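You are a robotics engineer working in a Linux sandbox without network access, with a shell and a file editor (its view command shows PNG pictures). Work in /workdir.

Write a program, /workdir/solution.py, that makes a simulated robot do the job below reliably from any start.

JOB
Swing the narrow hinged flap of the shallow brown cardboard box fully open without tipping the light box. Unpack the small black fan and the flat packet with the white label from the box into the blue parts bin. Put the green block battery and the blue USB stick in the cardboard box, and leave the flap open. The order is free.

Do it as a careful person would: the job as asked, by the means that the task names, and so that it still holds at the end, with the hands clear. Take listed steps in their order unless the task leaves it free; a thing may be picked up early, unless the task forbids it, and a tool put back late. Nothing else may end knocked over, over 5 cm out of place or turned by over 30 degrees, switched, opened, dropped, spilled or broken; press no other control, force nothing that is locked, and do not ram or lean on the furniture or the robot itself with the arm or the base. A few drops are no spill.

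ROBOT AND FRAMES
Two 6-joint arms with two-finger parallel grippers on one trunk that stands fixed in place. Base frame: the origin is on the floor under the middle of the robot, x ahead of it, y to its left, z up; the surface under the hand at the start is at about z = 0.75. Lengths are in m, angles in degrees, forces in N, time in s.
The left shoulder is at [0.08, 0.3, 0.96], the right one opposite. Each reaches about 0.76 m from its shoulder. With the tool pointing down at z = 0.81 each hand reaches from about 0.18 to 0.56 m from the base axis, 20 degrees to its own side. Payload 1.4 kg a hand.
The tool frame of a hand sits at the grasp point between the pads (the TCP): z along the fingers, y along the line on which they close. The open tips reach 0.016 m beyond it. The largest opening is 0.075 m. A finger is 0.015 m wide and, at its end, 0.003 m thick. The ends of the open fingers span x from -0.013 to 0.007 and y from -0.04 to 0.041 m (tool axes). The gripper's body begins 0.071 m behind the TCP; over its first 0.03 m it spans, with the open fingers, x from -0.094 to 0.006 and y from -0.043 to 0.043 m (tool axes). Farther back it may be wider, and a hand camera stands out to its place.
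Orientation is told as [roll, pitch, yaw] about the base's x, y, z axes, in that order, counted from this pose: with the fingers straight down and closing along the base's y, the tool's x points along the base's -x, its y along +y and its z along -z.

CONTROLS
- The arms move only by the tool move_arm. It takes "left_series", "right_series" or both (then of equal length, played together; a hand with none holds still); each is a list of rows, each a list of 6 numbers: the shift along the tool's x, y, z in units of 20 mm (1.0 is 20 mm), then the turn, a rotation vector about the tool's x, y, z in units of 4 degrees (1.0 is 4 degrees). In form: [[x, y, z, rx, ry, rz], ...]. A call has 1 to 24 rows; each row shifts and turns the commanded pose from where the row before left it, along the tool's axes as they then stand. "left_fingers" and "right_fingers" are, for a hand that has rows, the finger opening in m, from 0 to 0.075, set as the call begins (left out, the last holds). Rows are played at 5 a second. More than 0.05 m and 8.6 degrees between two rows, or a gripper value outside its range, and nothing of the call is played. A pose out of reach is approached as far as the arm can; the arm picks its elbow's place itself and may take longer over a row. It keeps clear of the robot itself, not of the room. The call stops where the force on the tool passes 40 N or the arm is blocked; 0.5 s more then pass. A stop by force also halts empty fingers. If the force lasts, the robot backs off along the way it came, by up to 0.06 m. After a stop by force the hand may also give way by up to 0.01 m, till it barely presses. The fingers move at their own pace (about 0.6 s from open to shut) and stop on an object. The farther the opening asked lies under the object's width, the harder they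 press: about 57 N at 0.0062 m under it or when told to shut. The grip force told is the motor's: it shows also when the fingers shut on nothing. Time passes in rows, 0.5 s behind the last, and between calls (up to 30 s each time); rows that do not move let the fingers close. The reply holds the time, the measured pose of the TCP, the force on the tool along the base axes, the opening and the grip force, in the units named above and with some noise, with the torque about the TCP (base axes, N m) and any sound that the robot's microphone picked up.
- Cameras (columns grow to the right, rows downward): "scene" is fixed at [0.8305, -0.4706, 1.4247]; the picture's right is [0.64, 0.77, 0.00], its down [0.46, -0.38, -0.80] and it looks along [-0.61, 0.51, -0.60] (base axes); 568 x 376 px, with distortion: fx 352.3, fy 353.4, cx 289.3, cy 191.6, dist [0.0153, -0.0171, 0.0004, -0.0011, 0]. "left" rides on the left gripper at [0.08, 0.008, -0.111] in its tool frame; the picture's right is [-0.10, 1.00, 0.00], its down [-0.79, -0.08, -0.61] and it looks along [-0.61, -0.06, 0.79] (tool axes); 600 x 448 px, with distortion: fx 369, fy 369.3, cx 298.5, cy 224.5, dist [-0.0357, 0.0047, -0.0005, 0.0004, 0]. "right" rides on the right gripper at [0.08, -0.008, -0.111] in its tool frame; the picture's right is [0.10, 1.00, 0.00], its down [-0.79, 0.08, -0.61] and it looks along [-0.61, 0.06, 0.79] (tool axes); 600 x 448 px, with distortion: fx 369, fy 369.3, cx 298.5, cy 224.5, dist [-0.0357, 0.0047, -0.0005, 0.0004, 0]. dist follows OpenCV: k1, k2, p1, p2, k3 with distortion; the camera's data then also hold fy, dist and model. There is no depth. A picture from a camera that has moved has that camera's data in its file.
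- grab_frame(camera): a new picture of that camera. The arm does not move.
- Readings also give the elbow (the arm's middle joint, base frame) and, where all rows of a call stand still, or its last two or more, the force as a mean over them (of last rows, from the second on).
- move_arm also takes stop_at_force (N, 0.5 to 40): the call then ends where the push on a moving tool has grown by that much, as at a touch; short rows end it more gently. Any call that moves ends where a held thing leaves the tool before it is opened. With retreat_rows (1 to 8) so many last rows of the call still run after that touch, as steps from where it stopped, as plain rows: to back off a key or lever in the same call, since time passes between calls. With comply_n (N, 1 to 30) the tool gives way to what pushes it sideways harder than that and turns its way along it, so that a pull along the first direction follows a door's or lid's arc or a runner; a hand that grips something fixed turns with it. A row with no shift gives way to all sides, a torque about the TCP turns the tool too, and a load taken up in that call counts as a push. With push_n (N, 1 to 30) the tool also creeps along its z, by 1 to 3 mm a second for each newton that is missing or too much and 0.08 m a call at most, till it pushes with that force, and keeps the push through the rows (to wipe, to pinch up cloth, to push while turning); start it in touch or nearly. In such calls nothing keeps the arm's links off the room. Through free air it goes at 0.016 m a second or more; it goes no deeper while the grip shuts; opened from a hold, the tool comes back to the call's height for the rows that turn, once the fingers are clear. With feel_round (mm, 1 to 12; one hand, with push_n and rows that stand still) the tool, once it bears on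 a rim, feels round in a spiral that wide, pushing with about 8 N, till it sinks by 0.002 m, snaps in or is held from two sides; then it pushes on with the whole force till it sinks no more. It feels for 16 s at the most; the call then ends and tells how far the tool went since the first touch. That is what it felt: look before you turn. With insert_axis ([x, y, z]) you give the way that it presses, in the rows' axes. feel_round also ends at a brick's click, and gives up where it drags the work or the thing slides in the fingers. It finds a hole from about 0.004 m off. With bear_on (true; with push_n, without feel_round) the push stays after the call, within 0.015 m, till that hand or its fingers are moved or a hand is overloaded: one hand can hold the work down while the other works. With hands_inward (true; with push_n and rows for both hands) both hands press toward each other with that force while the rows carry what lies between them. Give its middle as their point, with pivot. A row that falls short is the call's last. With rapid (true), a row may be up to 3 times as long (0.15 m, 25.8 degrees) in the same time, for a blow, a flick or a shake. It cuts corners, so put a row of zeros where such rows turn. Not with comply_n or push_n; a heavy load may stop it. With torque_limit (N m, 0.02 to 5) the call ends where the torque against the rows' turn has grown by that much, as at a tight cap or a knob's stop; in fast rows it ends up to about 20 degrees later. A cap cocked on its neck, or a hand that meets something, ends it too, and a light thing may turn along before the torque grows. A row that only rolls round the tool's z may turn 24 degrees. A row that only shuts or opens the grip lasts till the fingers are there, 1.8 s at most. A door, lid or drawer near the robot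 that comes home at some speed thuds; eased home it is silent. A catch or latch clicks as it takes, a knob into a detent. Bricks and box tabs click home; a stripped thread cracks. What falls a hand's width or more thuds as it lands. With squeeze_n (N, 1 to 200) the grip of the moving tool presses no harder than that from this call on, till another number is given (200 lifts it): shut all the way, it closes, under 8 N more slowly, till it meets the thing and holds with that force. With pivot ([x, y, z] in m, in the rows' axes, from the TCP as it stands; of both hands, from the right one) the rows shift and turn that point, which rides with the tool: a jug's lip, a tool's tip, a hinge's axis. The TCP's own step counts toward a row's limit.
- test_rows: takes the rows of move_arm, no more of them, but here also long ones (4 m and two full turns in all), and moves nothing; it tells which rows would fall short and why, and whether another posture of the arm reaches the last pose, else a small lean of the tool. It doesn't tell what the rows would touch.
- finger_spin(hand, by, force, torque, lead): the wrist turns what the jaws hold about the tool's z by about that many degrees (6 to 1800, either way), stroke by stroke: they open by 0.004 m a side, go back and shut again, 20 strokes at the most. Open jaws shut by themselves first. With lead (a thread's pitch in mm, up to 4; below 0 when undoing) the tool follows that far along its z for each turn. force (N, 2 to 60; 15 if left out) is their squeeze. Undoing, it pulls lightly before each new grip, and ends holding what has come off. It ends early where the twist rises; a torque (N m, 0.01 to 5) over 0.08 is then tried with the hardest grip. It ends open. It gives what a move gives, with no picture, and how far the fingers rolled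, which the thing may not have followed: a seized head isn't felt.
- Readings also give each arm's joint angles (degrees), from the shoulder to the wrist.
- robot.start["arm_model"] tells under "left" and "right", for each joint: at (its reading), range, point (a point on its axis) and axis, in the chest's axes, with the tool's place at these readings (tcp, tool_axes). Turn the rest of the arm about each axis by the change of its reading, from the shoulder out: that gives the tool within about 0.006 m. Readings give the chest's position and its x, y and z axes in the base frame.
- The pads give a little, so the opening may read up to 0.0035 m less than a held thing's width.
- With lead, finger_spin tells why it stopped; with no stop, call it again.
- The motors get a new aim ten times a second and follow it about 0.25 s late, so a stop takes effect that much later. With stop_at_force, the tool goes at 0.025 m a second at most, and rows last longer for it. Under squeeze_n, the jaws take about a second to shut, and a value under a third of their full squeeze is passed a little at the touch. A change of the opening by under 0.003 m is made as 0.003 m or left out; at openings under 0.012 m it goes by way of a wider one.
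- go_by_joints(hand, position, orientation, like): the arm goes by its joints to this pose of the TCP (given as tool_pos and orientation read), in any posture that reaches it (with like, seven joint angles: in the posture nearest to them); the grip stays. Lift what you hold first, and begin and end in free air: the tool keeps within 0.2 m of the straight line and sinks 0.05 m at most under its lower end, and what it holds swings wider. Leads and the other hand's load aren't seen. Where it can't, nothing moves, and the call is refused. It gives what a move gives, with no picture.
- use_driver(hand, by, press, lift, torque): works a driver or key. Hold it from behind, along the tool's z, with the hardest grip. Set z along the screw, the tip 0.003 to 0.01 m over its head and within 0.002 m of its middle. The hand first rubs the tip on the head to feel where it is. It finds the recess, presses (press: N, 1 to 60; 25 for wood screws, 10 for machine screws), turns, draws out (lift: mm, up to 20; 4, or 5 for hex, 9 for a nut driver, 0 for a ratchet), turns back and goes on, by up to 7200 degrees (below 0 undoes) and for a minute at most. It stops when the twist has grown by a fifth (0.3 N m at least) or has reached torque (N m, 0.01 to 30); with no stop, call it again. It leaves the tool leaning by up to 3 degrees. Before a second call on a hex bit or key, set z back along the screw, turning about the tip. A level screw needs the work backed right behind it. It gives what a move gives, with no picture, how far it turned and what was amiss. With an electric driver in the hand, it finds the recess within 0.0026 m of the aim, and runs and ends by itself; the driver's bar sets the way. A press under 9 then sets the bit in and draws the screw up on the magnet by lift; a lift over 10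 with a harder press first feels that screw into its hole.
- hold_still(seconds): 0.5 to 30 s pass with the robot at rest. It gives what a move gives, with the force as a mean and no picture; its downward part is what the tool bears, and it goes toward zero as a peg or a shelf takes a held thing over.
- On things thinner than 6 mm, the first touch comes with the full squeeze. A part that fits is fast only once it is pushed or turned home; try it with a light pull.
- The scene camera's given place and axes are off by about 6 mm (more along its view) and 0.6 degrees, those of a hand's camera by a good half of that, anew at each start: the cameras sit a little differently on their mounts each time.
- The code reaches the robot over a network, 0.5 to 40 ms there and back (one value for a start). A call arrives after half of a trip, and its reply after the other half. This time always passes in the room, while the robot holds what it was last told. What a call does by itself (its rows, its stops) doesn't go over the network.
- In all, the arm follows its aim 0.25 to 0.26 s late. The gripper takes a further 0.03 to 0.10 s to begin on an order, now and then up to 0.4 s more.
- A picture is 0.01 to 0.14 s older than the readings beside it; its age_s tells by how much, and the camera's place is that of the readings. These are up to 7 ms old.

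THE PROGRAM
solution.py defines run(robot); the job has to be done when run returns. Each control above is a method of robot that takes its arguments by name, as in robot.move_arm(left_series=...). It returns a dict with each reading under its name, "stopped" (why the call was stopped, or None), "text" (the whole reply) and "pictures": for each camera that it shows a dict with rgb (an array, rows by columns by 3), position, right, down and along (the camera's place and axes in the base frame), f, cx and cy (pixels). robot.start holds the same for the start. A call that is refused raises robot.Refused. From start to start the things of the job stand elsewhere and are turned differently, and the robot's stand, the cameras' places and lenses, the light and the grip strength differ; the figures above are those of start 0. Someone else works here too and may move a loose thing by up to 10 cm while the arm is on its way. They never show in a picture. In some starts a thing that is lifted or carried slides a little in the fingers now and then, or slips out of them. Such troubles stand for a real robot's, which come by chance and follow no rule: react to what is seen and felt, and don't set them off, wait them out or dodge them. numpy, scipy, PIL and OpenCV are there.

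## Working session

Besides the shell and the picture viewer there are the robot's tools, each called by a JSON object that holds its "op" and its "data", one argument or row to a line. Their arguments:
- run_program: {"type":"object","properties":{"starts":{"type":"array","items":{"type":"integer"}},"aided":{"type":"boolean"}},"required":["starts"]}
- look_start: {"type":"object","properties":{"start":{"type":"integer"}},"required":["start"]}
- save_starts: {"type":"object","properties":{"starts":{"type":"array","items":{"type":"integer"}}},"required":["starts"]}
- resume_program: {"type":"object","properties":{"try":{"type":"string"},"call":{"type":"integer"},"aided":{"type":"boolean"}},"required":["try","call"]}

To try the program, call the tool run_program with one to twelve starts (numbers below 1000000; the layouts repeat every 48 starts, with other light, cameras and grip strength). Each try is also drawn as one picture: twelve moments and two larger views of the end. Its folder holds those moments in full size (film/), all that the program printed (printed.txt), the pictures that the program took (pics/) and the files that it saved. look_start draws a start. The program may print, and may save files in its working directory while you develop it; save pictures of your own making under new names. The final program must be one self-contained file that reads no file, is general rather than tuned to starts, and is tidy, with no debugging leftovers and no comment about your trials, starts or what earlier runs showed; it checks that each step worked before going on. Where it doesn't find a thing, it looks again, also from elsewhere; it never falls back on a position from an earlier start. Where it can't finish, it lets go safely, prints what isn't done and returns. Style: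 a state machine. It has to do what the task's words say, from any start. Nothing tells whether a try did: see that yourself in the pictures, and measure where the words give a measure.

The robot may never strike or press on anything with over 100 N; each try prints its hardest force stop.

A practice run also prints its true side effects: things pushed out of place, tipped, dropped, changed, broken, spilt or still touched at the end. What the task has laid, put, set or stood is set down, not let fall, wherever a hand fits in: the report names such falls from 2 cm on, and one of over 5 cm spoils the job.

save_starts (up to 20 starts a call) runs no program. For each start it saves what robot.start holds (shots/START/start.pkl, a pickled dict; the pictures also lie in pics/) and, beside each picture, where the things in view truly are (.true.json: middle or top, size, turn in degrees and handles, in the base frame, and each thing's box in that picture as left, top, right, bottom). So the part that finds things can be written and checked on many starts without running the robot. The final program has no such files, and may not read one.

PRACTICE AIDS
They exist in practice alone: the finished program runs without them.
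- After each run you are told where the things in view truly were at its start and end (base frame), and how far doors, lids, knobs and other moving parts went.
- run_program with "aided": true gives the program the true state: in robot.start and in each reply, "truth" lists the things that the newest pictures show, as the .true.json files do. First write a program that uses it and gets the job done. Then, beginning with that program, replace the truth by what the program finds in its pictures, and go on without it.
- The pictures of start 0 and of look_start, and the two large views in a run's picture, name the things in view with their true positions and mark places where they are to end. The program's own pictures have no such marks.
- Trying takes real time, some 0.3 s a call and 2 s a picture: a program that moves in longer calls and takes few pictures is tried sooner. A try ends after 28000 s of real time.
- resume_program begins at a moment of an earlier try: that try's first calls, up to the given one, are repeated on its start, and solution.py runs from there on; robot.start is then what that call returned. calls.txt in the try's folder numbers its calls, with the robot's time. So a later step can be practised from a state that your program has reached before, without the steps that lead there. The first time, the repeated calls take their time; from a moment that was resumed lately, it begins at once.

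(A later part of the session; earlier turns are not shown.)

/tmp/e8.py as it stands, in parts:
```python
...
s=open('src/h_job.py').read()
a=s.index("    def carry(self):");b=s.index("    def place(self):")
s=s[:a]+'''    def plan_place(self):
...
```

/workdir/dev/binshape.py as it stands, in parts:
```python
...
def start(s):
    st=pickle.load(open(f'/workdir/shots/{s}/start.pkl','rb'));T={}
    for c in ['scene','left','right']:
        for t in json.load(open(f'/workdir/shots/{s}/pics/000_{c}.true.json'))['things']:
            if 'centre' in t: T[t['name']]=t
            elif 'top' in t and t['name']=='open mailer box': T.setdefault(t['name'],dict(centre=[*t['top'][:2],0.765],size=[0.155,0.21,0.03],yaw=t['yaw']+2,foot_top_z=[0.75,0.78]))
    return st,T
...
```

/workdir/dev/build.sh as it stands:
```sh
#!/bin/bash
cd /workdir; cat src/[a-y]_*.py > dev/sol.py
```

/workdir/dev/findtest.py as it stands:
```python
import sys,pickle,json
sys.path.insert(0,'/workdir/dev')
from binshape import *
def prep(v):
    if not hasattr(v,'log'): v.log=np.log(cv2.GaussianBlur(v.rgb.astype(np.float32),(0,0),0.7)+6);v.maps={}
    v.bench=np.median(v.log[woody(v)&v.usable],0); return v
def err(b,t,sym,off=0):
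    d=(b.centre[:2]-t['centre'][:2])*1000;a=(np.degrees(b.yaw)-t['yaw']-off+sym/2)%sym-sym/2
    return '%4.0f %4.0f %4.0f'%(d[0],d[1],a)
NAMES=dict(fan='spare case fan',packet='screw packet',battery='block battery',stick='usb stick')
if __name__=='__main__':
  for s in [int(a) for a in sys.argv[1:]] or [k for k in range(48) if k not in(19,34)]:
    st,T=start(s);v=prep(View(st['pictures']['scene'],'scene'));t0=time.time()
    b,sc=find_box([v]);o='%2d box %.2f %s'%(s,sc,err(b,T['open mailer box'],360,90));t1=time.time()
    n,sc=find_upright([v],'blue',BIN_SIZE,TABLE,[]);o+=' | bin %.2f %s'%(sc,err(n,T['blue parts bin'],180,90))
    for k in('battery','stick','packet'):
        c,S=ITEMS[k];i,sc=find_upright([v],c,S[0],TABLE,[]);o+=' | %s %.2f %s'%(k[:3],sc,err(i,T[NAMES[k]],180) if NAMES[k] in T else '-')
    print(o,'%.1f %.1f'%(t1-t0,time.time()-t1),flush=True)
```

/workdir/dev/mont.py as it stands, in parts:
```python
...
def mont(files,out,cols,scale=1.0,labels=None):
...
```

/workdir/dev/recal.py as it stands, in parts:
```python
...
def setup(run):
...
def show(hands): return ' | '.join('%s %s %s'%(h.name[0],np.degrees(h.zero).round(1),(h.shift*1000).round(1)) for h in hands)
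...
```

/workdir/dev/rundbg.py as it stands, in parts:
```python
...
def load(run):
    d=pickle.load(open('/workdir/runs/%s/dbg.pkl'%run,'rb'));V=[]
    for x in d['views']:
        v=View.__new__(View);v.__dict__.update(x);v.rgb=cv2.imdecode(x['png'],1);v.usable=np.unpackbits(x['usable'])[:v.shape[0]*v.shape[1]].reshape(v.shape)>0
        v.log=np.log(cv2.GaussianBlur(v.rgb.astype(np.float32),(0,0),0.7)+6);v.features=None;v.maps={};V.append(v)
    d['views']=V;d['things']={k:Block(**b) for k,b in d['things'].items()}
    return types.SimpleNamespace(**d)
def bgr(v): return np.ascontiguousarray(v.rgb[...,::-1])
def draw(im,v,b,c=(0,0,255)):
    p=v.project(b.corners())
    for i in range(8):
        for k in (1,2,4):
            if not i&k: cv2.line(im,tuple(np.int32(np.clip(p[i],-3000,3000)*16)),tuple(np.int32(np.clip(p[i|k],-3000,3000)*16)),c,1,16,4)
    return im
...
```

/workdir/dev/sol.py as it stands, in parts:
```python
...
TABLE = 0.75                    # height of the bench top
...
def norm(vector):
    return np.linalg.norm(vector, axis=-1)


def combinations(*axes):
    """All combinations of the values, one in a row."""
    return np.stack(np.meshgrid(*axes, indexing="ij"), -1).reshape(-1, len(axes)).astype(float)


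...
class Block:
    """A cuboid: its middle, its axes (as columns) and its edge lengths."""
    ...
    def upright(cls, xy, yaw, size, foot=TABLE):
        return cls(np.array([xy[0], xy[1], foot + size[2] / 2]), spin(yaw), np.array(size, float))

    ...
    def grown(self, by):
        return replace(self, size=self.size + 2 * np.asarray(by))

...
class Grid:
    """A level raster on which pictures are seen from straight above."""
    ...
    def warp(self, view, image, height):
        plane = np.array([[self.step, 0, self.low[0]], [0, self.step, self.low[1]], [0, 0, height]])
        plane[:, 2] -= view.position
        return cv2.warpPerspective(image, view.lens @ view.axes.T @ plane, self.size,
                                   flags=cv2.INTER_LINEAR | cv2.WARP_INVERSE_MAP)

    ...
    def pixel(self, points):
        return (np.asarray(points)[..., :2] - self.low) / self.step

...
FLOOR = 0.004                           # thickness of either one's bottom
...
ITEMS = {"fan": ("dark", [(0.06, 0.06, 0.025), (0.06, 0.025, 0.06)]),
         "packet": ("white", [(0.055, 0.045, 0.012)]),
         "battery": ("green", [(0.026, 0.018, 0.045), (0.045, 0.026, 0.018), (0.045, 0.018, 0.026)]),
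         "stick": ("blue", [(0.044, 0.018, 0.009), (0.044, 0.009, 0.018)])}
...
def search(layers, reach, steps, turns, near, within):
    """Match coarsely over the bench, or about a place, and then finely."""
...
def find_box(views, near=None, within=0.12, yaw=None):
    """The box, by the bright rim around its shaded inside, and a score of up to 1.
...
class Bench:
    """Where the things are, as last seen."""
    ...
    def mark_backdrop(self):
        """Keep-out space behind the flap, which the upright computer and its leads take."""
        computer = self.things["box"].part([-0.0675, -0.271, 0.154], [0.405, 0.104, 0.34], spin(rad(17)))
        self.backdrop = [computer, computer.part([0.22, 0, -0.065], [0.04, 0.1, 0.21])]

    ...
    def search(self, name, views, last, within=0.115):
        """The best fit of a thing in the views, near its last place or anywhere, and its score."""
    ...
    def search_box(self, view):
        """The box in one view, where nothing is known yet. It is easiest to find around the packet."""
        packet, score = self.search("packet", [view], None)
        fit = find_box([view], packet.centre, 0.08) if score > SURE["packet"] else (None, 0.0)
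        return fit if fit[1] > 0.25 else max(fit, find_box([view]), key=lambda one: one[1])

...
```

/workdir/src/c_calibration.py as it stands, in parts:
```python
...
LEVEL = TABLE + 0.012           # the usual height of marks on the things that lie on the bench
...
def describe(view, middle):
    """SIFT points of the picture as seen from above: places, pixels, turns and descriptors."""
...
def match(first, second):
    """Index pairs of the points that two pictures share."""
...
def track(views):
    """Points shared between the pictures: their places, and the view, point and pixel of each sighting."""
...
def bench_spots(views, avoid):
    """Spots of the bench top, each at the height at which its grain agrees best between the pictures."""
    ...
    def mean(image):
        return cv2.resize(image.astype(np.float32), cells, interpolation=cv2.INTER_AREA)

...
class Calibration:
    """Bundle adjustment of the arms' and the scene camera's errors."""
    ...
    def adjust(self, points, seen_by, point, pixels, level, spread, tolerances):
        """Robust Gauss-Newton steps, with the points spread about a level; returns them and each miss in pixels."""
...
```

```bash
cd /workdir && export OMP_NUM_THREADS=1 && dev/build.sh && cat > dev/calchk.py <<'E'
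import sys;sys.path.insert(0,'/workdir/dev')
from recal import *
N=dict(fan='spare case fan',packet='screw packet',battery='block battery',stick='usb stick',box='open mailer box',bin='blue parts bin')
for run in sys.argv[1:]:
    d,hands,scene,views,box=setup(run)
    T={t['name']:t for t in d.start.get('truth',[]) if 'centre' in t}
    est=Bench().search_box(d.views[0])
    print(run,'scene est',(est[0].centre*1000).round(),round(np.degrees(est[0].yaw)),round(est[1],2),'ref',(box.centre*1000).round())
    C=Calibration(hands,[scene]+views);ok=C.run(box);print(ok,show(hands),C.agreeing)
    print(' old',*[(np.degrees(d.hands[n][0]).round(1),(d.hands[n][1]*1000).round(1)) for n in('right','left')])
    B=Bench();R=[v for v in views if v.camera=='right']
    b,sc=find_box(R,box.centre);B.things['box']=b;B.mark_backdrop()
    print('  box %.2f'%sc,(b.centre*1000).round(),round(np.degrees(b.yaw)),'each',[round(find_box([v],b.centre,0.02,b.yaw)[1],2) for v in R],[tuple(((find_box([v],b.centre,0.02,b.yaw)[0].centre-b.centre)[:2]*1000).round().astype(int).tolist()) for v in R])
    for n in('bin','packet','battery','stick'):
        k,sc=B.search(n,views,None);B.things[n]=k
        print('  ',n,'%.2f'%sc,((k.centre-T[N[n]]['centre'])*1000).round() if N[n] in T else '')
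E
python dev/calchk.py 024_start51 024_start95 023_start61
```

```text
024_start51 scene est [ 243. -420.  765.] -43 0.5 ref [ 243. -420.  765.]
True r [-0.1 -0.4  0.9 -0.8  2.7  0.6] [-1.1 -0.6  0.6] | l [0.9 0.2 0.8 3.4 1.3 0.1] [1.  0.2 0.2] [ 37 150  83 115  10  10 130 127 123  59  11 205  11 197  29  36]
 old (array([ 0.7,  0.4, -0.5,  0.7,  2.4,  1.2]), array([-1.5, -1.2,  0.2])) (array([1.1, 0.3, 0.3, 4.3, 1. , 0.4]), array([1.5, 0.6, 0.3]))
  box 0.36 [ 237. -412.  765.] -42 each [0.5, 0.2, 0.42, 0.28, 0.0, 0.33, 0.55, 0.53] [(-1, -1), (4, -1), (-3, 0), (4, 5), (0, 0), (2, 1), (-1, 0), (-3, 5)]
   bin 0.89 [-7. 14.  0.]
   packet 0.86 [-2.  5.  0.]
   battery 0.77 [-7.  4. -2.]
   stick 0.85 [-10.   4.   0.]
024_start95 scene est [ 231. -425.  765.] -43 0.39 ref [ 231. -425.  765.]
True r [-0.6  0.3 -0.3  2.6  0.6  1.5] [0.4 0.3 0.2] | l [-0.5 -0.1  1.5 -0.   0.3 -0.9] [-0.2 -0.1  3.4] [ 70 190 110 154  29  24  73 144 121 127 113 252  30 239  51 148]
 old (array([-0.6,  0.9, -0.3,  2.4,  0.6,  1.2]), array([ 0.5,  0.4, -0. ])) (array([-0.6,  0.6,  0.5,  0.4,  0.3, -1. ]), array([-0.4, -0.1,  0.2]))
  box 0.60 [ 226. -416.  765.] -44 each [0.4, 0.01, 0.41, 0.37, 0.0, 0.39, 0.66, 0.61] [(-1, 2), (0, 0), (-1, 1), (0, 0), (0, 0), (1, 0), (0, 0), (1, 0)]
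   bin 0.83 [-7. -2.  0.]
   packet 0.92 [-13.   1.   0.]
   battery 0.88 [-9.  1. -2.]
   stick 0.77 [-8.  4.  0.]
023_start61 scene est [ 266. -473.  765.] -44 0.27 ref [ 266. -473.  765.]
True r [ 0.9  0.5 -0.1 -0.8  1.1  2.2] [-1.2 -2.3  2.5] | l [ 1.9  0.2  1.   2.6 -2.7 -0.3] [1.4 1.9 0.7] [ 18 113  96  92  31  10  51 126  97  80  21 148  45 137  62  20]
 old (array([ 0.8,  0.3, -0.1, -0.6,  1. ,  2.1]), array([-1.7, -2.9,  1.7])) (array([ 1.8,  0.3,  0.8,  2.5, -2.8, -0.4]), array([ 2.5,  2.4, -0.3]))
  box 0.55 [ 242. -413.  765.] -42 each [0.57, 0.36, 0.34, 0.27, 0.0, 0.5, 0.26, 0.38] [(0, 0), (0, 1), (-1, 1), (1, 0), (0, 0), (1, 0), (-10, -12), (-2, -1)]
   bin 0.87 [-6.  8.  0.]
   packet 0.95 [2. 4. 0.]
   battery 0.82 [-1.  4. -2.]
   stick 0.85 [-6.  0.  0.]
```

```bash
cd /workdir && export OMP_NUM_THREADS=1 && cat > /tmp/t.py <<'E'
import sys;sys.path.insert(0,'/workdir/dev')
from recal import *
run=sys.argv[1]
d=load(run);n=next(i for i,v in enumerate(d.views) if i>5 and v.camera=='scene')
R=[v for v in d.views[:n] if v.camera=='right']
b,sc=find_box(R,np.array([.237,-.412,.765]))
print('old box %.2f'%sc,(b.centre*1000).round(),[(round(find_box([v],b.centre,0.02,b.yaw)[1],2),tuple(((find_box([v],b.centre,0.02,b.yaw)[0].centre-b.centre)[:2]*1000).round().astype(int).tolist())) for v in R])
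d,hands,scene,views,box=setup(run)
C=Calibration(hands,[scene]+views);ok=C.run(box)
R=[v for v in views if v.camera=='right']
b,sc=find_box(R,box.centre)
print(np.round(C.errors[24:].reshape(-1,6),1))
print(C.nspots*1000-750)
mont([draw(bgr(v),v,b) for v in R],'/workdir/v/a.png',3,1,list(range(len(R))))
E
python /tmp/t.py 024_start51
```

```text
old box 0.55 [ 236. -410.  765.] [(0.56, (0, -1)), (0.21, (2, -1)), (0.47, (-1, 0)), (0.3, (3, 2)), (0.0, (0, 0)), (0.35, (1, 0)), (0.64, (-1, 0)), (0.56, (1, 0))]
[[ 0.3  0.9 -0.2  0.7  0.6  0.7]
 [ 0.8 -0.3 -0.5 -0.4 -1.  -1.2]
 [-0.3 -0.6  0.9 -0.3 -0.1 -1. ]
 [-0.4 -0.4  0.6 -0.1  0.7  1.5]
 [ 0.  -0.1 -0.1 -0.1 -0.  -0. ]
 [-0.   0.  -0.1  0.  -0.1 -0.2]
 [-0.2  0.6 -1.2  0.3 -0.1  1.1]
 [ 0.1  0.1 -0.2  0.1 -0.5  0. ]
 [-0.2  0.5  0.6  0.4  0.4 -0.6]
 [-0.2  0.3  0.5 -0.2  0.  -0. ]
 [ 0.2  0.1 -0.3  0.2 -0.2 -0. ]
 [-0.4 -0.3  0.   0.2 -0.2 -0.9]
 [-0.3 -0.1  0.1 -0.1  0.1 -0.2]
 [ 0.7 -0.3 -0.3 -0.6 -0.1  0.3]
 [ 0.4 -0.1  0.4  0.1 -0.5  0.4]
 [-0.1  0.4 -0.4  0.6  0.2  0.1]]
[ 1.10437676 -0.23648397  0.95235933  0.54925209 -2.30368882 -0.32947958
  0.38424344 -0.77201075 -1.80511984 -3.16963689 -7.36438482 -0.45417887
 -1.83211958 -1.40629624 -2.74342878 -3.72169257 -6.20452151  5.32126614
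  1.48934868 -0.80164305 -1.9622456   3.10084274]
```

View /workdir/v/a.png

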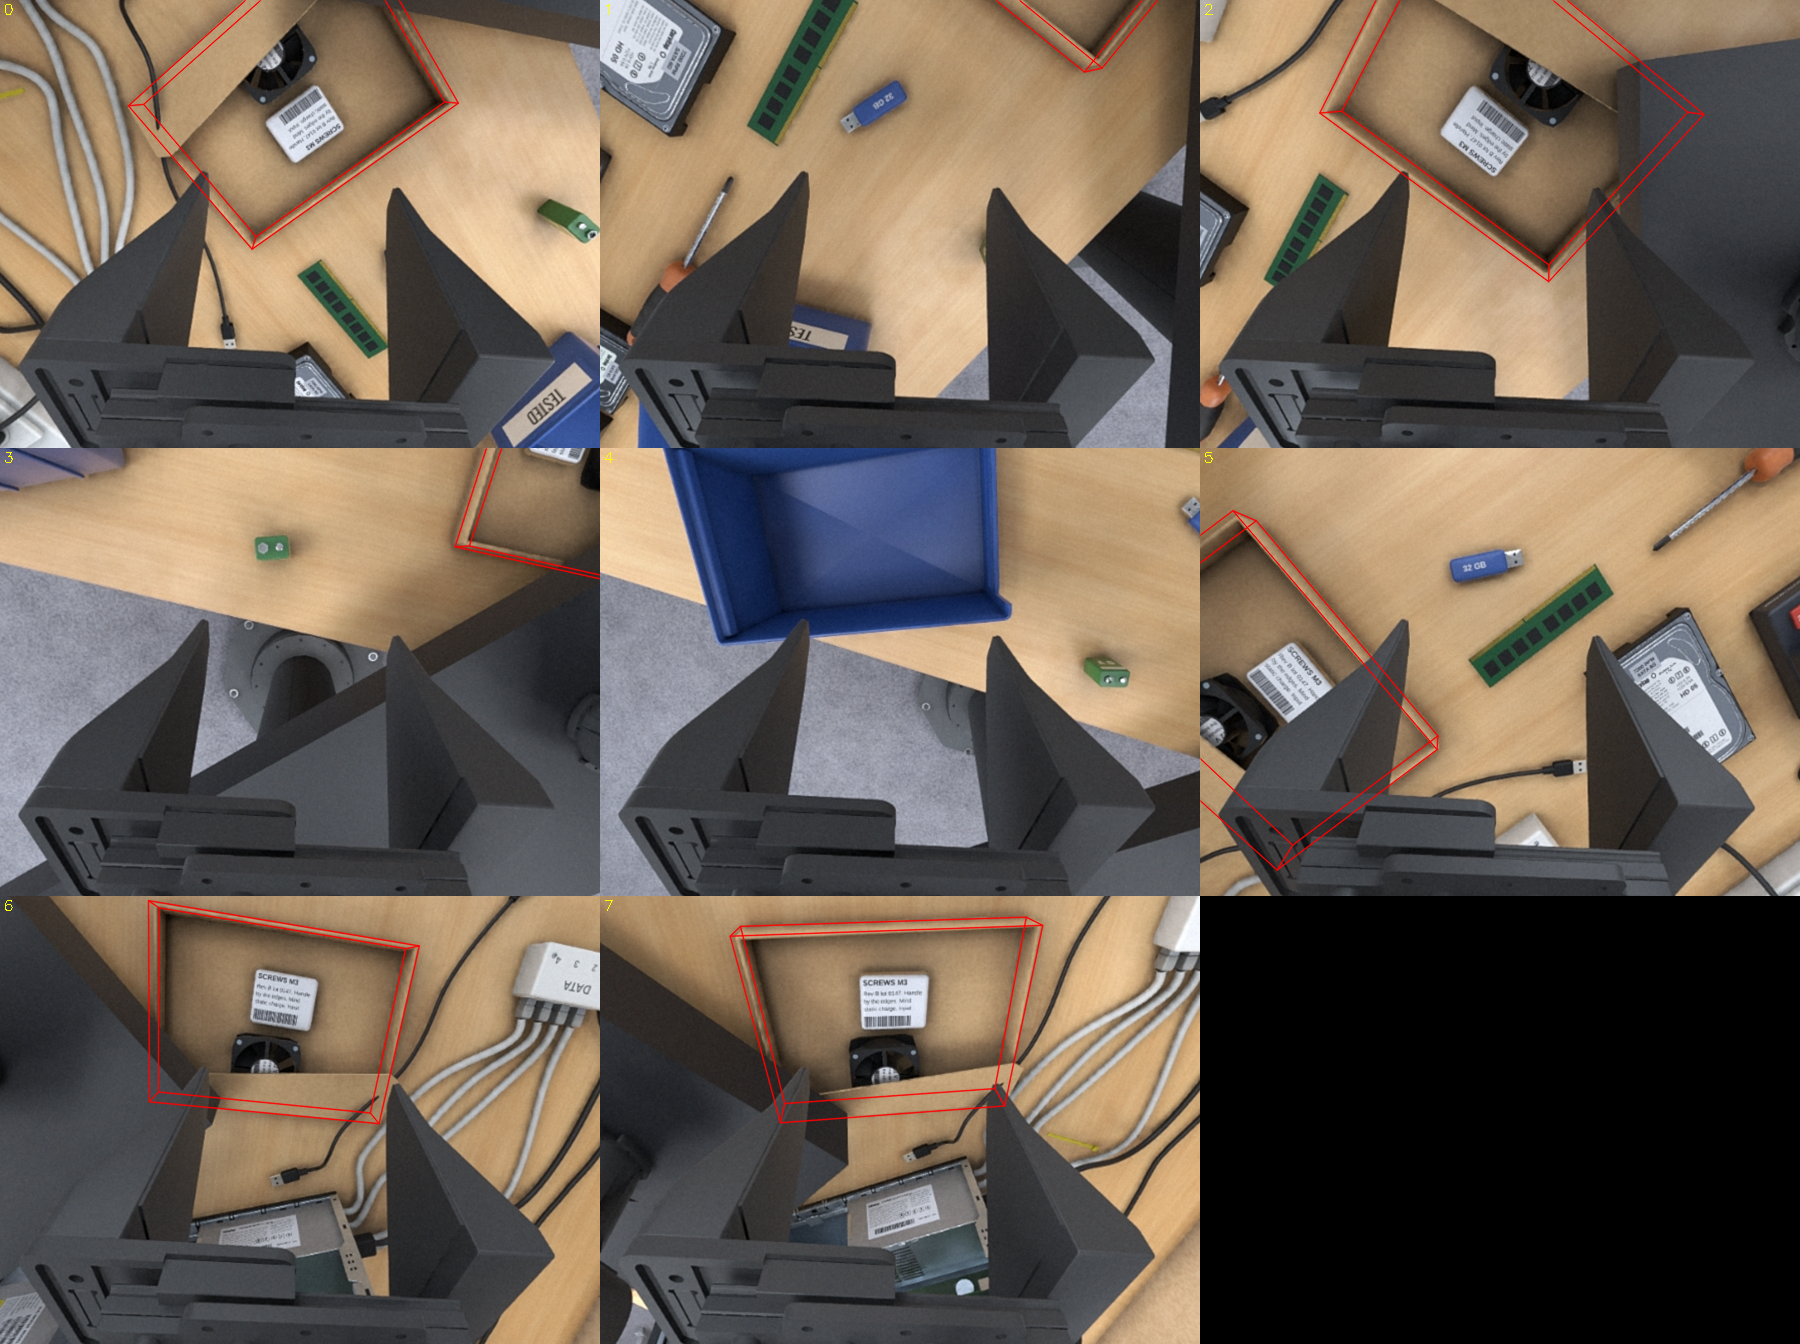

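```bash
cd /workdir && export OMP_NUM_THREADS=1 && diff src_bak_1540/c_calibration.py src/c_calibration.py; cat > /tmp/t.py <<'E'
import sys;sys.path.insert(0,'/workdir/dev')
from recal import *
run=sys.argv[1]
d,hands,scene,views,box=setup(run)
C=Calibration(hands,[scene]+views)
for v in C.views: v.features=describe(v,box.centre)
V=C.views
M=np.zeros((len(V),)*2,int)
for i,j in itertools.combinations(range(len(V)),2): M[i,j]=M[j,i]=match(V[i],V[j]).shape[1]
print(M[:9])
points,*s=track(V)
for tol in np.r_[np.geomspace(20,0.8,10),0.8,.8,.8,.8]:
    points,miss=C.adjust(points,*s,LEVEL,0.02,[tol])
    print('%.1f'%tol,'med %.2f'%np.median(miss),'in %.2f'%(miss<1.5).mean(),np.bincount(s[0][miss>2],minlength=16),show(hands[:1]))
E
python /tmp/t.py 024_start51
```

```text
5a6
> LEVEL = TABLE + 0.012           # the usual height of marks on the things that lie on the bench
32a34,42
> def bench_top(view):
>     """The pixels that show the bench and what lies on it, and not the floor."""
>     wood = cv2.morphologyEx(np.uint8(woody(view) & view.usable), cv2.MORPH_OPEN, disc(4))
>     mask = np.zeros(view.shape, np.uint8)
>     if wood.any():
>         cv2.fillConvexPoly(mask, cv2.convexHull(cv2.findNonZero(wood)), 1)
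>     return mask > 0
> 
> 
35d44
<     height = TABLE + 0.01
38c47
<     shown = view.ground(combinations([0, view.shape[1]], [0, view.shape[0]]), height)
---
>     shown = view.ground(combinations([0, view.shape[1]], [0, view.shape[0]]), LEVEL)
41,42c50,51
<     grey = grid.warp(view, cv2.cvtColor(view.rgb, cv2.COLOR_RGB2GRAY), height)
<     mask = cv2.erode(grid.warp(view, view.usable.astype(np.uint8), height), disc(4))
---
>     grey = grid.warp(view, cv2.cvtColor(view.rgb, cv2.COLOR_RGB2GRAY), LEVEL)
>     mask = cv2.erode(grid.warp(view, (view.usable & bench_top(view)).astype(np.uint8), LEVEL), disc(4))
47c56
<     places = grid.world(np.reshape([key.pt for key in keys], (-1, 2)), height)
---
>     places = grid.world(np.reshape([key.pt for key in keys], (-1, 2)), LEVEL)
57,58c66
<     for axis in range(2):
<         cost[np.abs(place_a[:, None, axis] - place_b[:, axis]) > 0.08] = 4
---
>     cost[cdist(place_a, place_b) > 0.085] = 4
159,160c167,168
<     def adjust(self, points, seen_by, point, pixels, on_bench, tolerances):
<         """Robust Gauss-Newton steps; returns the points and each sighting's miss in pixels."""
---
>     def adjust(self, points, seen_by, point, pixels, level, spread, tolerances):
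>         """Robust Gauss-Newton steps, with the points spread about a level; returns them and each miss in pixels."""
177c185
<             weight = 1.5 / np.sqrt(1 + (miss / tolerance) ** 2)
---
>             weight = 1.2 / np.hypot(tolerance, miss)
181,182c189,190
<             lift = points[:, 2] - TABLE
<             pull = np.where(on_bench, 1 / (0.001 ** 2 + (lift / tolerance) ** 2), 0.0)
---
>             lift = points[:, 2] - level
>             pull = 1 / (spread ** 2 + (lift / tolerance) ** 2)
200c208
<         """Calibrate, and tell whether enough points agree."""
---
>         """Calibrate, and tell whether the result can be trusted."""
202,203c210,211
<             view.features = view.features or describe(view, box.centre)
<         points, seen_by, point, pixels = track(self.views)
---
>             view.features = describe(view, box.centre)
>         points, *sightings = track(self.views)
206,207c214,215
<         tolerances = np.r_[np.geomspace(20, 0.8, 10), 0.8, 0.8]
<         points, miss = self.adjust(points, seen_by, point, pixels, np.zeros(len(points), bool), tolerances)
---
>         # Held near the bench at first, no point can explain a false match away by its depth.
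>         points, miss = self.adjust(points, *sightings, LEVEL, 0.02, np.r_[np.geomspace(20, 0.8, 10), 0.8])
210,211d217
<         sightings = [(k, len(points) + n, self.views[k].project(spot)) for n, spot in enumerate(spots) for k in hands
<                      if lookup(self.views[k].usable, self.views[k].project([spot]))[0] > 0.5]
214,219c220,229
<         more = [np.concatenate([old, new]) for old, new in zip((seen_by, point, pixels), zip(*sightings))]
<         on_bench = np.arange(len(points) + len(spots)) >= len(points)
<         points, miss = self.adjust(np.vstack([points, spots]), *more, on_bench, np.r_[np.geomspace(10, 0.8, 6), 0.8])
<         agreeing = np.bincount(more[0][miss < 1.5], minlength=len(self.views))
<         return all(sum(count >= 20 for count, view in zip(agreeing, self.views) if view.camera == arm.name) >= 4
<                    for arm in self.arms)
---
>         more = [(k, len(points) + n, self.views[k].project(spot)) for n, spot in enumerate(spots) for k in hands
>                 if lookup(self.views[k].usable, self.views[k].project([spot]))[0] > 0.5]
>         sightings = [np.concatenate([old[miss < 2], new]) for old, new in zip(sightings, zip(*more))]
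>         spread = np.r_[np.full(len(points), np.inf), np.full(len(spots), 0.001)]
>         _, miss = self.adjust(np.vstack([points, spots]), *sightings, TABLE, spread, [4, 2.7, 1.8, 1.2, 0.8, 0.8, 0.8])
>         agreeing = np.bincount(sightings[0][miss < 1.5], minlength=len(self.views))
>         self.agreeing, self.nspots = agreeing, spots[:, 2]
>         return np.abs(self.errors[:12 * len(self.arms)]).max() < 6 and all(
>             sum(count >= 20 for count, view in zip(agreeing, self.views) if view.camera == arm.name) >= 4
>             for arm in self.arms)
[[ 0  7  7  0  0  0 14  0  9 15  0  0  0  0  0  0]
 [ 7  0  0 82  0  0 35 74 52  0  0  0  0  0  0  0]
 [ 7  0  0  8  0  0 40  0  0 15  0  0  0  0  0 13]
 [ 0 82  8  0  0  0 27 53 46  0  0  0  0  0  0  0]
 [ 0  0  0  0  0  0  0  0  0  0  0  0  0  0  0  0]
 [ 0  0  0  0  0  0  0  0  0  0  0  0  0  0  0  0]
 [14 35 40 27  0  0  0 21 34  9  0  0  0  0  0  0]
 [ 0 74  0 53  0  0 21  0 75  0  0  0  0  0  0  0]
 [ 9 52  0 46  0  0 34 75  0  0  0  0  0  0  0  0]]
20.0 med 2.73 in 0.46 [  0  10  10  93   0   0  71 102 107  32   0  19   0 196   2  24] r [-2.  -0.1  0.3 -0.2  2.5  0.8] [ 0.4 -1.  -0. ]
14.0 med 1.41 in 0.55 [15 21 30 69  0  0 28 21 47 59  0 25  0 19  8 20] r [-2.2  0.1  0.5 -0.5  2.7  0.8] [ 0.1 -0.9 -0.1]
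9.8 med 0.72 in 0.75 [14 19 19 35  0  0 24 21 31 30  0 13  0 17  3 15] r [-1.9  0.1  0.6 -0.6  2.7  0.8] [-0.  -0.9 -0. ]
6.8 med 0.58 in 0.81 [11 15 10 25  0  0 17 16 22 11  0  2  0  8  3  5] r [-1.6  0.   0.7 -0.7  2.7  0.8] [-0.2 -0.8  0.1]
4.8 med 0.47 in 0.88 [ 9 11  8 17  0  0  9 11 12  6  0  0  0  7  2  3] r [-1.2 -0.   0.8 -0.7  2.7  0.8] [-0.4 -0.7  0.1]
3.3 med 0.38 in 0.91 [ 7 10  4 13  0  0  3 10  7  6  0  0  0  6  2  3] r [-0.9 -0.1  0.9 -0.8  2.7  0.8] [-0.6 -0.6  0.2]
2.3 med 0.32 in 0.94 [ 6  7  3 10  0  0  2  9  4  6  0  0  0  6  2  2] r [-0.6 -0.2  0.9 -0.9  2.7  0.7] [-0.8 -0.6  0.2]
1.6 med 0.27 in 0.95 [ 5  6  2 10  0  0  2  7  4  6  0  0  0  4  2  2] r [-0.3 -0.3  1.  -1.   2.7  0.7] [-0.9 -0.5  0.2]
1.1 med 0.22 in 0.95 [ 5  6  2 10  0  0  2  8  4  4  0  0  0  3  2  2] r [-0.2 -0.3  1.  -1.   2.7  0.7] [-1.1 -0.5  0.3]
0.8 med 0.18 in 0.95 [ 5  5  2 10  0  0  2  8  4  4  0  0  0  4  1  2] r [-0.1 -0.3  1.  -0.9  2.7  0.6] [-1.1 -0.5  0.4]
0.8 med 0.15 in 0.95 [ 5  5  2 10  0  0  2  7  3  4  0  0  0  3  0  2] r [-0.  -0.2  1.  -0.9  2.7  0.6] [-1.2 -0.4  0.4]
0.8 med 0.15 in 0.96 [ 5  5  2 10  0  0  3  7  3  5  0  0  0  3  0  2] r [-0.  -0.2  1.  -0.9  2.7  0.6] [-1.2 -0.4  0.4]
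0.8 med 0.15 in 0.96 [ 4  4  2 10  0  0  3  7  3  6  0  0  0  3  0  2] r [ 0.  -0.2  1.  -0.9  2.7  0.6] [-1.2 -0.3  0.4]
0.8 med 0.15 in 0.96 [ 4  4  2 10  0  0  3  7  3  6  0  0  0  3  0  2] r [ 0.  -0.2  1.  -0.9  2.7  0.6] [-1.2 -0.3  0.4]
```

```bash
cd /workdir && export OMP_NUM_THREADS=1 && ls -d runs/02[0-4]* runs/019* runs/018* | tr '\n' ' ' && cat > dev/calz.py <<'E'
# height of the packet's label and box score, for the calibration stored in the run (old) and the current one (new)
import sys;sys.path.insert(0,'/workdir/dev')
from recal import *
def measure(views,box):
    R=[v for v in views if v.camera=='right']
    b,sc=find_box(R,box.centre);B=Bench();B.things['box']=b
    k,_=B.search('packet',R,Block.upright(b.centre,0,ITEMS['packet'][1][0],TABLE+FLOOR))
    g=Grid(k.centre-0.016,k.centre+0.016,0.0005);H=np.arange(0.752,0.781,0.0005);A=[]
    ok=[v for v in R if g.warp(v,v.usable.astype(np.uint8),0.766).all()]
    for h in H:
        S=np.array([g.warp(v,cv2.GaussianBlur(v.log.mean(2),(0,0),1.0),h).ravel() for v in ok]);S-=S.mean(1,keepdims=True);S/=norm(S)[:,None]
        A.append(((S@S.T).sum()-len(S))/max(1,len(S)*(len(S)-1)))
    return 'box %.2f label %5.1f ncc %.2f n%d'%(sc,H[np.argmax(A)]*1000-766,max(A),len(ok))
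for run in sys.argv[1:]:
    try:
        d=load(run);n=next(i for i,v in enumerate(d.views) if i>5 and v.camera=='scene');old=d.views[:n]
        d,hands,scene,views,box=setup(run)
    except Exception as e: print(run,'skip',repr(e)[:50]);continue
    C=Calibration(hands,[scene]+views);ok=C.run(box)
    print(run,'| old',measure(old,box),'| new',measure(views,box),'sp',len(C.nspots),'sd %.1f'%(np.std(C.nspots)*1000),flush=True)
E
(python dev/calz.py $(ls runs | grep '^024') > /tmp/z1.txt 2>&1 &) ; python dev/calz.py $(ls runs | grep '^022') > /tmp/z2.txt 2>&1; sleep 20; cat /tmp/z1.txt /tmp/z2.txt
```

```text
runs/018_start14 runs/018_start15 runs/018_start16 runs/018_start17 runs/018_start18 runs/018_start8 runs/019_start10 runs/019_start20 runs/019_start21 runs/019_start23 runs/019_start25 runs/019_start29 runs/020_start22 runs/020_start24 runs/020_start26 runs/020_start27 runs/020_start28 runs/020_start30 runs/020_start31 runs/020_start32 runs/021_start22 runs/021_start24 runs/021_start26 runs/021_start27 runs/021_start32 runs/022_start33 runs/022_start35 runs/022_start36 runs/022_start37 runs/022_start38 runs/022_start39 runs/022_start40 runs/022_start46 runs/023_start38 runs/023_start41 runs/023_start42 runs/023_start44 runs/023_start45 runs/023_start59 runs/023_start61 runs/023_start62 runs/024_start50 runs/024_start51 runs/024_start54 runs/024_start58 runs/024_start69 runs/024_start73 runs/024_start78 runs/024_start95 024_start50 | old box 0.61 label  -1.0 ncc 0.99 n4 | new box 0.65 label  -1.0 ncc 0.99 n4 sp 28 sd 2.2
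024_start51 | old box 0.53 label   0.5 ncc 0.98 n4 | new box 0.36 label  -4.5 ncc 0.98 n4 sp 22 sd 2.7
024_start54 | old box 0.12 label -14.0 ncc 0.52 n5 | new box 0.60 label   0.5 ncc 0.99 n5 sp 29 sd 2.2
024_start58 | old box 0.53 label   1.5 ncc 0.98 n6 | new box 0.56 label   1.5 ncc 0.98 n6 sp 29 sd 3.2
024_start69 | old box 0.64 label   2.0 ncc 0.99 n4 | new box 0.64 label   1.5 ncc 0.99 n4 sp 27 sd 2.8
024_start73 | old box 0.66 label  -1.0 ncc 0.99 n4 | new box 0.66 label  -0.5 ncc 0.99 n4 sp 27 sd 4.4
024_start78 | old box 0.58 label  -1.5 ncc 0.99 n4 | new box 0.60 label  -2.0 ncc 0.99 n4 sp 28 sd 2.5
024_start95 | old box 0.55 label   1.0 ncc 0.98 n4 | new box 0.60 label   1.5 ncc 0.99 n4 sp 28 sd 3.2
022_start33 | old box 0.65 label  -0.5 ncc 0.99 n5 | new box 0.66 label  -0.5 ncc 0.99 n5 sp 31 sd 3.0
022_start35 | old box 0.66 label  -1.0 ncc 0.98 n6 | new box 0.66 label  -1.0 ncc 0.98 n6 sp 28 sd 4.3
022_start36 | old box 0.57 label  -2.5 ncc 0.98 n5 | new box 0.59 label  -1.5 ncc 0.98 n5 sp 31 sd 3.5
022_start37 | old box 0.57 label  -2.0 ncc 0.99 n6 | new box 0.64 label  -1.5 ncc 0.99 n6 sp 25 sd 2.2
022_start38 | old box 0.69 label  -0.5 ncc 0.98 n5 | new box 0.68 label  -1.0 ncc 0.98 n5 sp 36 sd 4.7
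022_start39 | old box 0.65 label  -1.0 ncc 0.98 n6 | new box 0.66 label  -0.5 ncc 0.98 n6 sp 25 sd 5.6
022_start40 | old box 0.65 label  -2.0 ncc 0.99 n4 | new box 0.64 label  -2.5 ncc 0.99 n4 sp 30 sd 4.3
022_start46 | old box 0.65 label  -0.5 ncc 0.98 n5 | new box 0.66 label  -0.5 ncc 0.98 n5 sp 38 sd 5.7
```

```bash
cd /workdir && export OMP_NUM_THREADS=1 && cat > /tmp/t.py <<'E'
import sys;sys.path.insert(0,'/workdir/dev')
from recal import *
run=sys.argv[1]
d=load(run);n=next(i for i,v in enumerate(d.views) if i>5 and v.camera=='scene');old=[v for v in d.views[:n] if v.camera!='scene']
d,hands,scene,views,box=setup(run)
C=Calibration(hands,[scene]+views);ok=C.run(box)
im=[]
for V in(old,views):
    sp=bench_spots(V,box.grown(0.035))
    g=Grid([0.1,-0.65],[0.75,0.4],0.001);I=np.ascontiguousarray(g.warp(scene,bgr(scene),TABLE))
    for s in sp: cv2.putText(I,'%.0f'%((s[2]-TABLE)*1000),tuple(np.int32(g.pixel(s))),0,0.7,(0,0,255),2)
    im.append(I)
cv2.imwrite('/workdir/v/a.png',np.hstack(im))
E
python /tmp/t.py 024_start51
```

```text
(no output)
```

View /workdir/v/a.png

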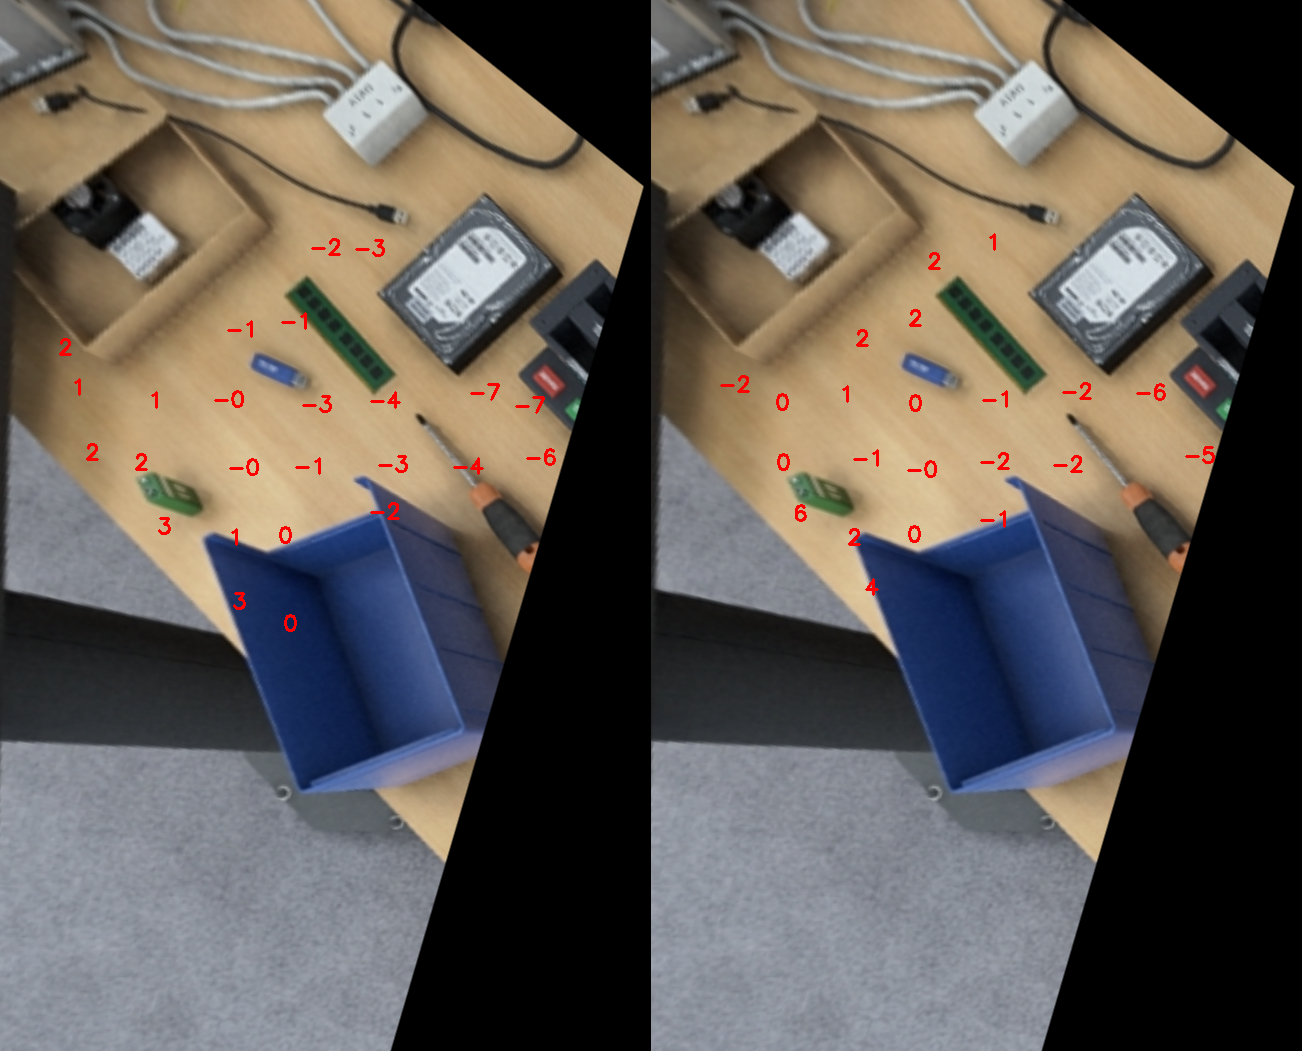

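```bash
cd /workdir && export OMP_NUM_THREADS=1 && head -22 runs/023_start61/log.txt | cut -c1-150; cat > /tmp/t.py <<'E'
import sys;sys.path.insert(0,'/workdir/dev')
from recal import *
d=load('023_start61');v=d.views[0];B=Bench()
p,s=B.search('packet',[v],None);print(p.centre,s)
a=find_box([v],p.centre,0.08);b=find_box([v]);c=find_box([v],np.array([.243,-.42,.765]),0.015)
for x in(a,b,c):print(x[0].centre.round(3),np.degrees(x[0].yaw).round(),x[1])
im=draw(draw(bgr(v),v,a[0]),v,c[0],(0,255,0))
cv2.imwrite('/workdir/v/a.png',np.hstack([cv2.resize(x[60:260,40:300],None,fx=3,fy=3,interpolation=cv2.INTER_CUBIC) for x in(im,bgr(v))]))
E
python /tmp/t.py
```

```text
   0/0 #0 SURVEY survey
   2/3 #1     play l 9 [399 299 948] miss [-0.4 -0.6 -1.9] w74.9 F [-0 0 -2] 
   2/4 #2     view 0 scene
   2/6 #2   see packet [0] 0.67 [244 -426 756] yaw 132 [55 45 12] err [-11 -23 -4] 
   2/18 #2   see bin [0] 0.73 [476 -16 812] yaw 140 [235 148 125] err [-2 -13 0] 
  15/28 #3     play l 9 [276 424 960] miss [-0.8 -0.6 -0.5] w74.9 F [4 1 1] 
  22/38 #4     play r 21 [549 -584 931] miss [0.2 -0.4 -2.6] w74.9 F [-8 4 -3] 
  27/44 #5     play r 21 [263 -448 961] miss [0.9 -0.1 0.5] w74.9 F [3 -2 1] 
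  27/46 #6     view 1 scene
  27/47 #6   see bin [1] 0.73 [476 -16 812] yaw 140 [235 148 125] err [-2 -13 0] moved [0 0]
  27/50 #6   see battery [1] 0.80 [256 -264 772] yaw 74 [26 18 45] err [-8 -17 -2] 
  27/51 #6   see stick [1] 0.66 [317 -264 754] yaw 48 [44 18 9] err [-10 -21 0] 
  27/51 #6 CALIBRATE survey
  33/57 #7     play r 13 [302 -452 921] miss [-0.7 -0.4 -1.4] w74.9 F [-6 -1 -2] 
  33/59 #8     view 2 right
  36/63 #9     play r 14 [371 -299 911] miss [0.5 0.2 1.5] w74.9 F [3 1 1] 
  36/64 #10     view 3 right
  39/68 #11     play r 9 [248 -439 913] miss [0.9 -1.4 0.2] w74.9 F [5 2 1] 
  39/69 #12     view 4 right
  42/73 #13     play r 10 [217 -241 991] miss [-1.1 -0.6 0.8] w74.9 F [0 -2 -2] 
  42/74 #14     view 5 right
  44/78 #15     play r 12 [439 -19 1020] miss [-0.3 0.8 -3.5] w74.9 F [-6 -6 -4] 
[ 0.24446832 -0.42553168  0.756     ] 0.6657527685165405
[ 0.26  -0.403  0.765] -44.0 0.23161403834819794
[ 0.266 -0.473  0.765] -44.0 0.2673458456993103
[ 0.242 -0.426  0.765] 142.0 0.21855023503303528
```

View /workdir/v/a.png

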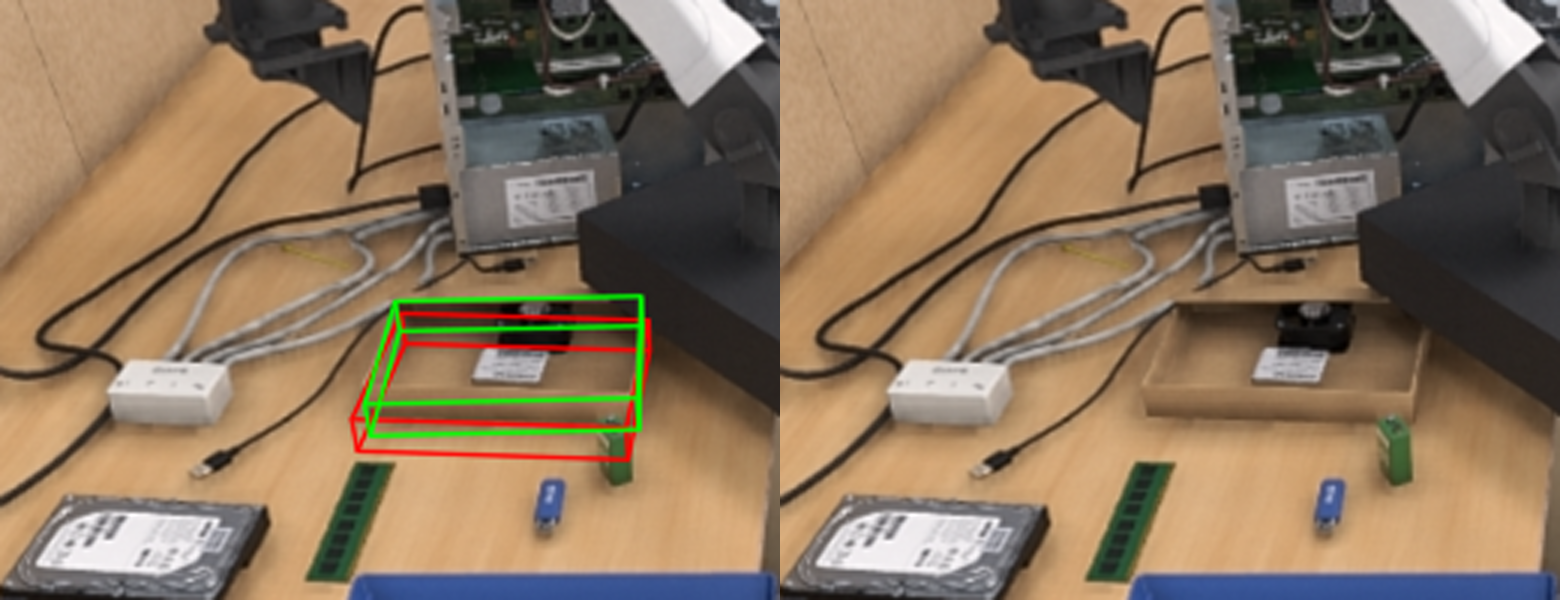

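```bash
cd /workdir && export OMP_NUM_THREADS=1 && ls dev shots | tr '\n' ' '; sed -n 1,25p dev/plantest.py; cat shots/0/pics/*scene.true.json | python -c "
import json,sys
d=json.load(sys.stdin)
for t in (d if isinstance(d,list) else d.get('things',d)): print(str(t)[:200])"
```

```text
dev: __pycache__ binshape.py boxtest.py build.sh calchk.py calreg.py calrep.py caltest.py calz.py camerr.py colstat.py crop.py debug.py ed.py findtest.py fitkin.py gview.py handtest.py lag.py lagfit.py layout.py lib0.py mapshow.py memtest.py mk.sh mont.py odd.py plantest.py reachtest.py recal.py reliefshow.py rundbg.py runsum.sh scores.py sfm.py shape.py sol.py summ.py summ2.py t1.py t2.py t3.py tips.py woodtest.py x_fault.py x_flap.py x_lag.py  shots: 0 1 10 11 12 13 14 15 16 17 18 2 20 21 22 23 24 25 26 27 28 29 3 30 31 32 33 35 36 37 38 39 4 40 41 42 43 44 45 46 47 5 6 7 8 9 import sys,types
sys.path.insert(0,'/workdir/dev')
from findtest import *
def setup(s,seed=None):
    st,T=start(s);robot=types.SimpleNamespace(start=st)
    H={h:Hand(robot,h) for h in('left','right')}
    if seed is not None:
        r=np.random.default_rng(seed)
        for h in H.values(): h.zero=r.normal(size=6)*rad([1,0.7,0.7,1.5,1.5,3])
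    B=Bench();t=T['open mailer box'];box=B.things['box']=Block.upright(t['centre'],rad(t['yaw']+90),BOX_SIZE);B.mark_backdrop()
    t=T['blue parts bin'];B.things['bin']=Block.upright(t['centre'],rad(t['yaw']+90),BIN_SIZE)
    for k in ITEMS:
        t=T[NAMES[k]];B.things[k]=Block.upright(t['centre'],rad(t['yaw']),ITEMS[k][1][0],t['foot_top_z'][0])
    P=B.grid.points(TABLE);L=box.local(P);L=L@spin(rad(-2))
    bare=(L[...,0]>-0.21)
    for c,sz,yw in(((0.075,0.206),(0.135,0.032),100),((0.07,0.42),(0.204,0.034),94),((0.2,0.3),(0.2,0.6),0)):
        bare&=~Block.upright(c,rad(yw),(*sz,1)).covers(L)
    B.bare=np.float32(2*bare-1);H['right'].heading=box.yaw+rad(8)
    return st,H,B
def rest(h): return h.rest()
def desc(hold):
    p,R=hold.hand.pose(hold.path[0]);return 'c%.1f lean%.0f roll%.0f'%(hold.cost,np.degrees(np.arccos(-R[2,2])),np.degrees(hold.path[0][5]))
if __name__=='__main__':
  for s in map(int,sys.argv[1:]):
    st,H,B=setup(s,s);rnd=np.random.default_rng(0);o=[];t0=time.time()
{'name': 'mailer flap', 'centre': [0.43, -0.233, 0.784], 'moves': 'turns', 'axis': [-1.0, -0.03, 0.0], 'pivot': [0.418, -0.254, 0.779], 'now': 190.0, 'shut_open': [190.0, 0.0], 'box': [216, 273, 293, 
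{'name': 'spare case fan', 'centre': [0.406, -0.217, 0.766], 'size': [0.06, 0.06, 0.025], 'yaw': -88.0, 'tilt': 0, 'foot_top_z': [0.754, 0.779], 'box': [247, 282, 272, 306]}
{'name': 'blue parts bin', 'centre': [0.298, 0.196, 0.812], 'size': [0.15, 0.235, 0.125], 'yaw': -133.0, 'tilt': 0, 'foot_top_z': [0.75, 0.875], 'handles': [[0.214, 0.274, 0.815]], 'box': [321, 151, 3
{'name': 'screw packet', 'centre': [0.415, -0.155, 0.76], 'size': [0.055, 0.045, 0.012], 'yaw': 0.0, 'tilt': 0, 'foot_top_z': [0.754, 0.766], 'box': [265, 277, 293, 303]}
{'name': 'block battery', 'centre': [0.235, -0.005, 0.774], 'size': [0.026, 0.018, 0.048], 'yaw': 28.0, 'tilt': 0, 'foot_top_z': [0.75, 0.798], 'box': [276, 210, 287, 227]}
{'name': 'open mailer box', 'top': [0.415, -0.175, 0.754], 'size': [0.14, 0.196], 'yaw': -90.0}
{'name': 'usb stick', 'centre': [0.292, 0.001, 0.754], 'size': [0.058, 0.018, 0.009], 'yaw': -129.0, 'tilt': 0, 'foot_top_z': [0.75, 0.759], 'box': [285, 230, 306, 236]}
{'name': 'cross screwdriver', 'centre': [0.485, 0.245, 0.765], 'size': [0.204, 0.034, 0.031], 'yaw': -86.0, 'tilt': 0, 'foot_top_z': [0.75, 0.781], 'handles': [[0.481, 0.301, 0.765]], 'box': [386, 208
{'name': 'open desktop computer', 'centre': [0.357, -0.448, 0.919], 'size': [0.401, 0.338, 0.102], 'yaw': -161.0, 'tilt': 90, 'foot_top_z': [0.75, 1.088], 'box': [-2, 166, 229, 385]}
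{'name': 'usb plug', 'centre': [0.444, -0.333, 0.754], 'size': [0.031, 0.014, 0.008], 'yaw': -155.0, 'tilt': 0, 'foot_top_z': [0.75, 0.758], 'box': [223, 345, 230, 354]}
{'name': 'open mailer box', 'centre': [0.415, -0.175, 0.765], 'size': [0.155, 0.21, 0.03], 'yaw': -88.0, 'tilt': 0, 'foot_top_z': [0.75, 0.78], 'box': [217, 246, 330, 351]}
{'name': 'hard drive', 'centre': [0.542, 0.405, 0.76], 'size': [0.102, 0.147, 0.02], 'yaw': -89.0, 'tilt': 0, 'foot_top_z': [0.75, 0.77], 'box': [428, 196, 493, 237]}
{'name': 'dock clone button', 'centre': [0.609, 0.315, 0.777], 'handles': [[0.609, 0.315, 0.778]], 'moves': 'slides', 'axis': [0.0, 0.0, -1.0], 'now': -0.0, 'shut_open': [0.0, 0.002], 'box': [461, 234
{'name': 'dock test button', 'centre': [0.609, 0.27, 0.777], 'handles': [[0.609, 0.27, 0.778]], 'moves': 'slides', 'axis': [0.0, 0.0, -1.0], 'now': -0.0, 'shut_open': [0.0, 0.002], 'box': [452, 242, 4
{'name': 'dock erase button', 'centre': [0.609, 0.225, 0.777], 'handles': [[0.609, 0.225, 0.778]], 'moves': 'slides', 'axis': [0.0, 0.0, -1.0], 'now': -0.0, 'shut_open': [0.0, 0.002], 'box': [441, 251
{'name': 'usb lead', 'centre': [0.53, -0.188, 0.768], 'corners': [[0.6, -0.04, 0.754], [0.6, -0.04, 0.754], [0.467, -0.322, 0.754], [0.471, -0.321, 0.753]], 'top_z': 0.788, 'box': [228, 317, 375, 356]
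```

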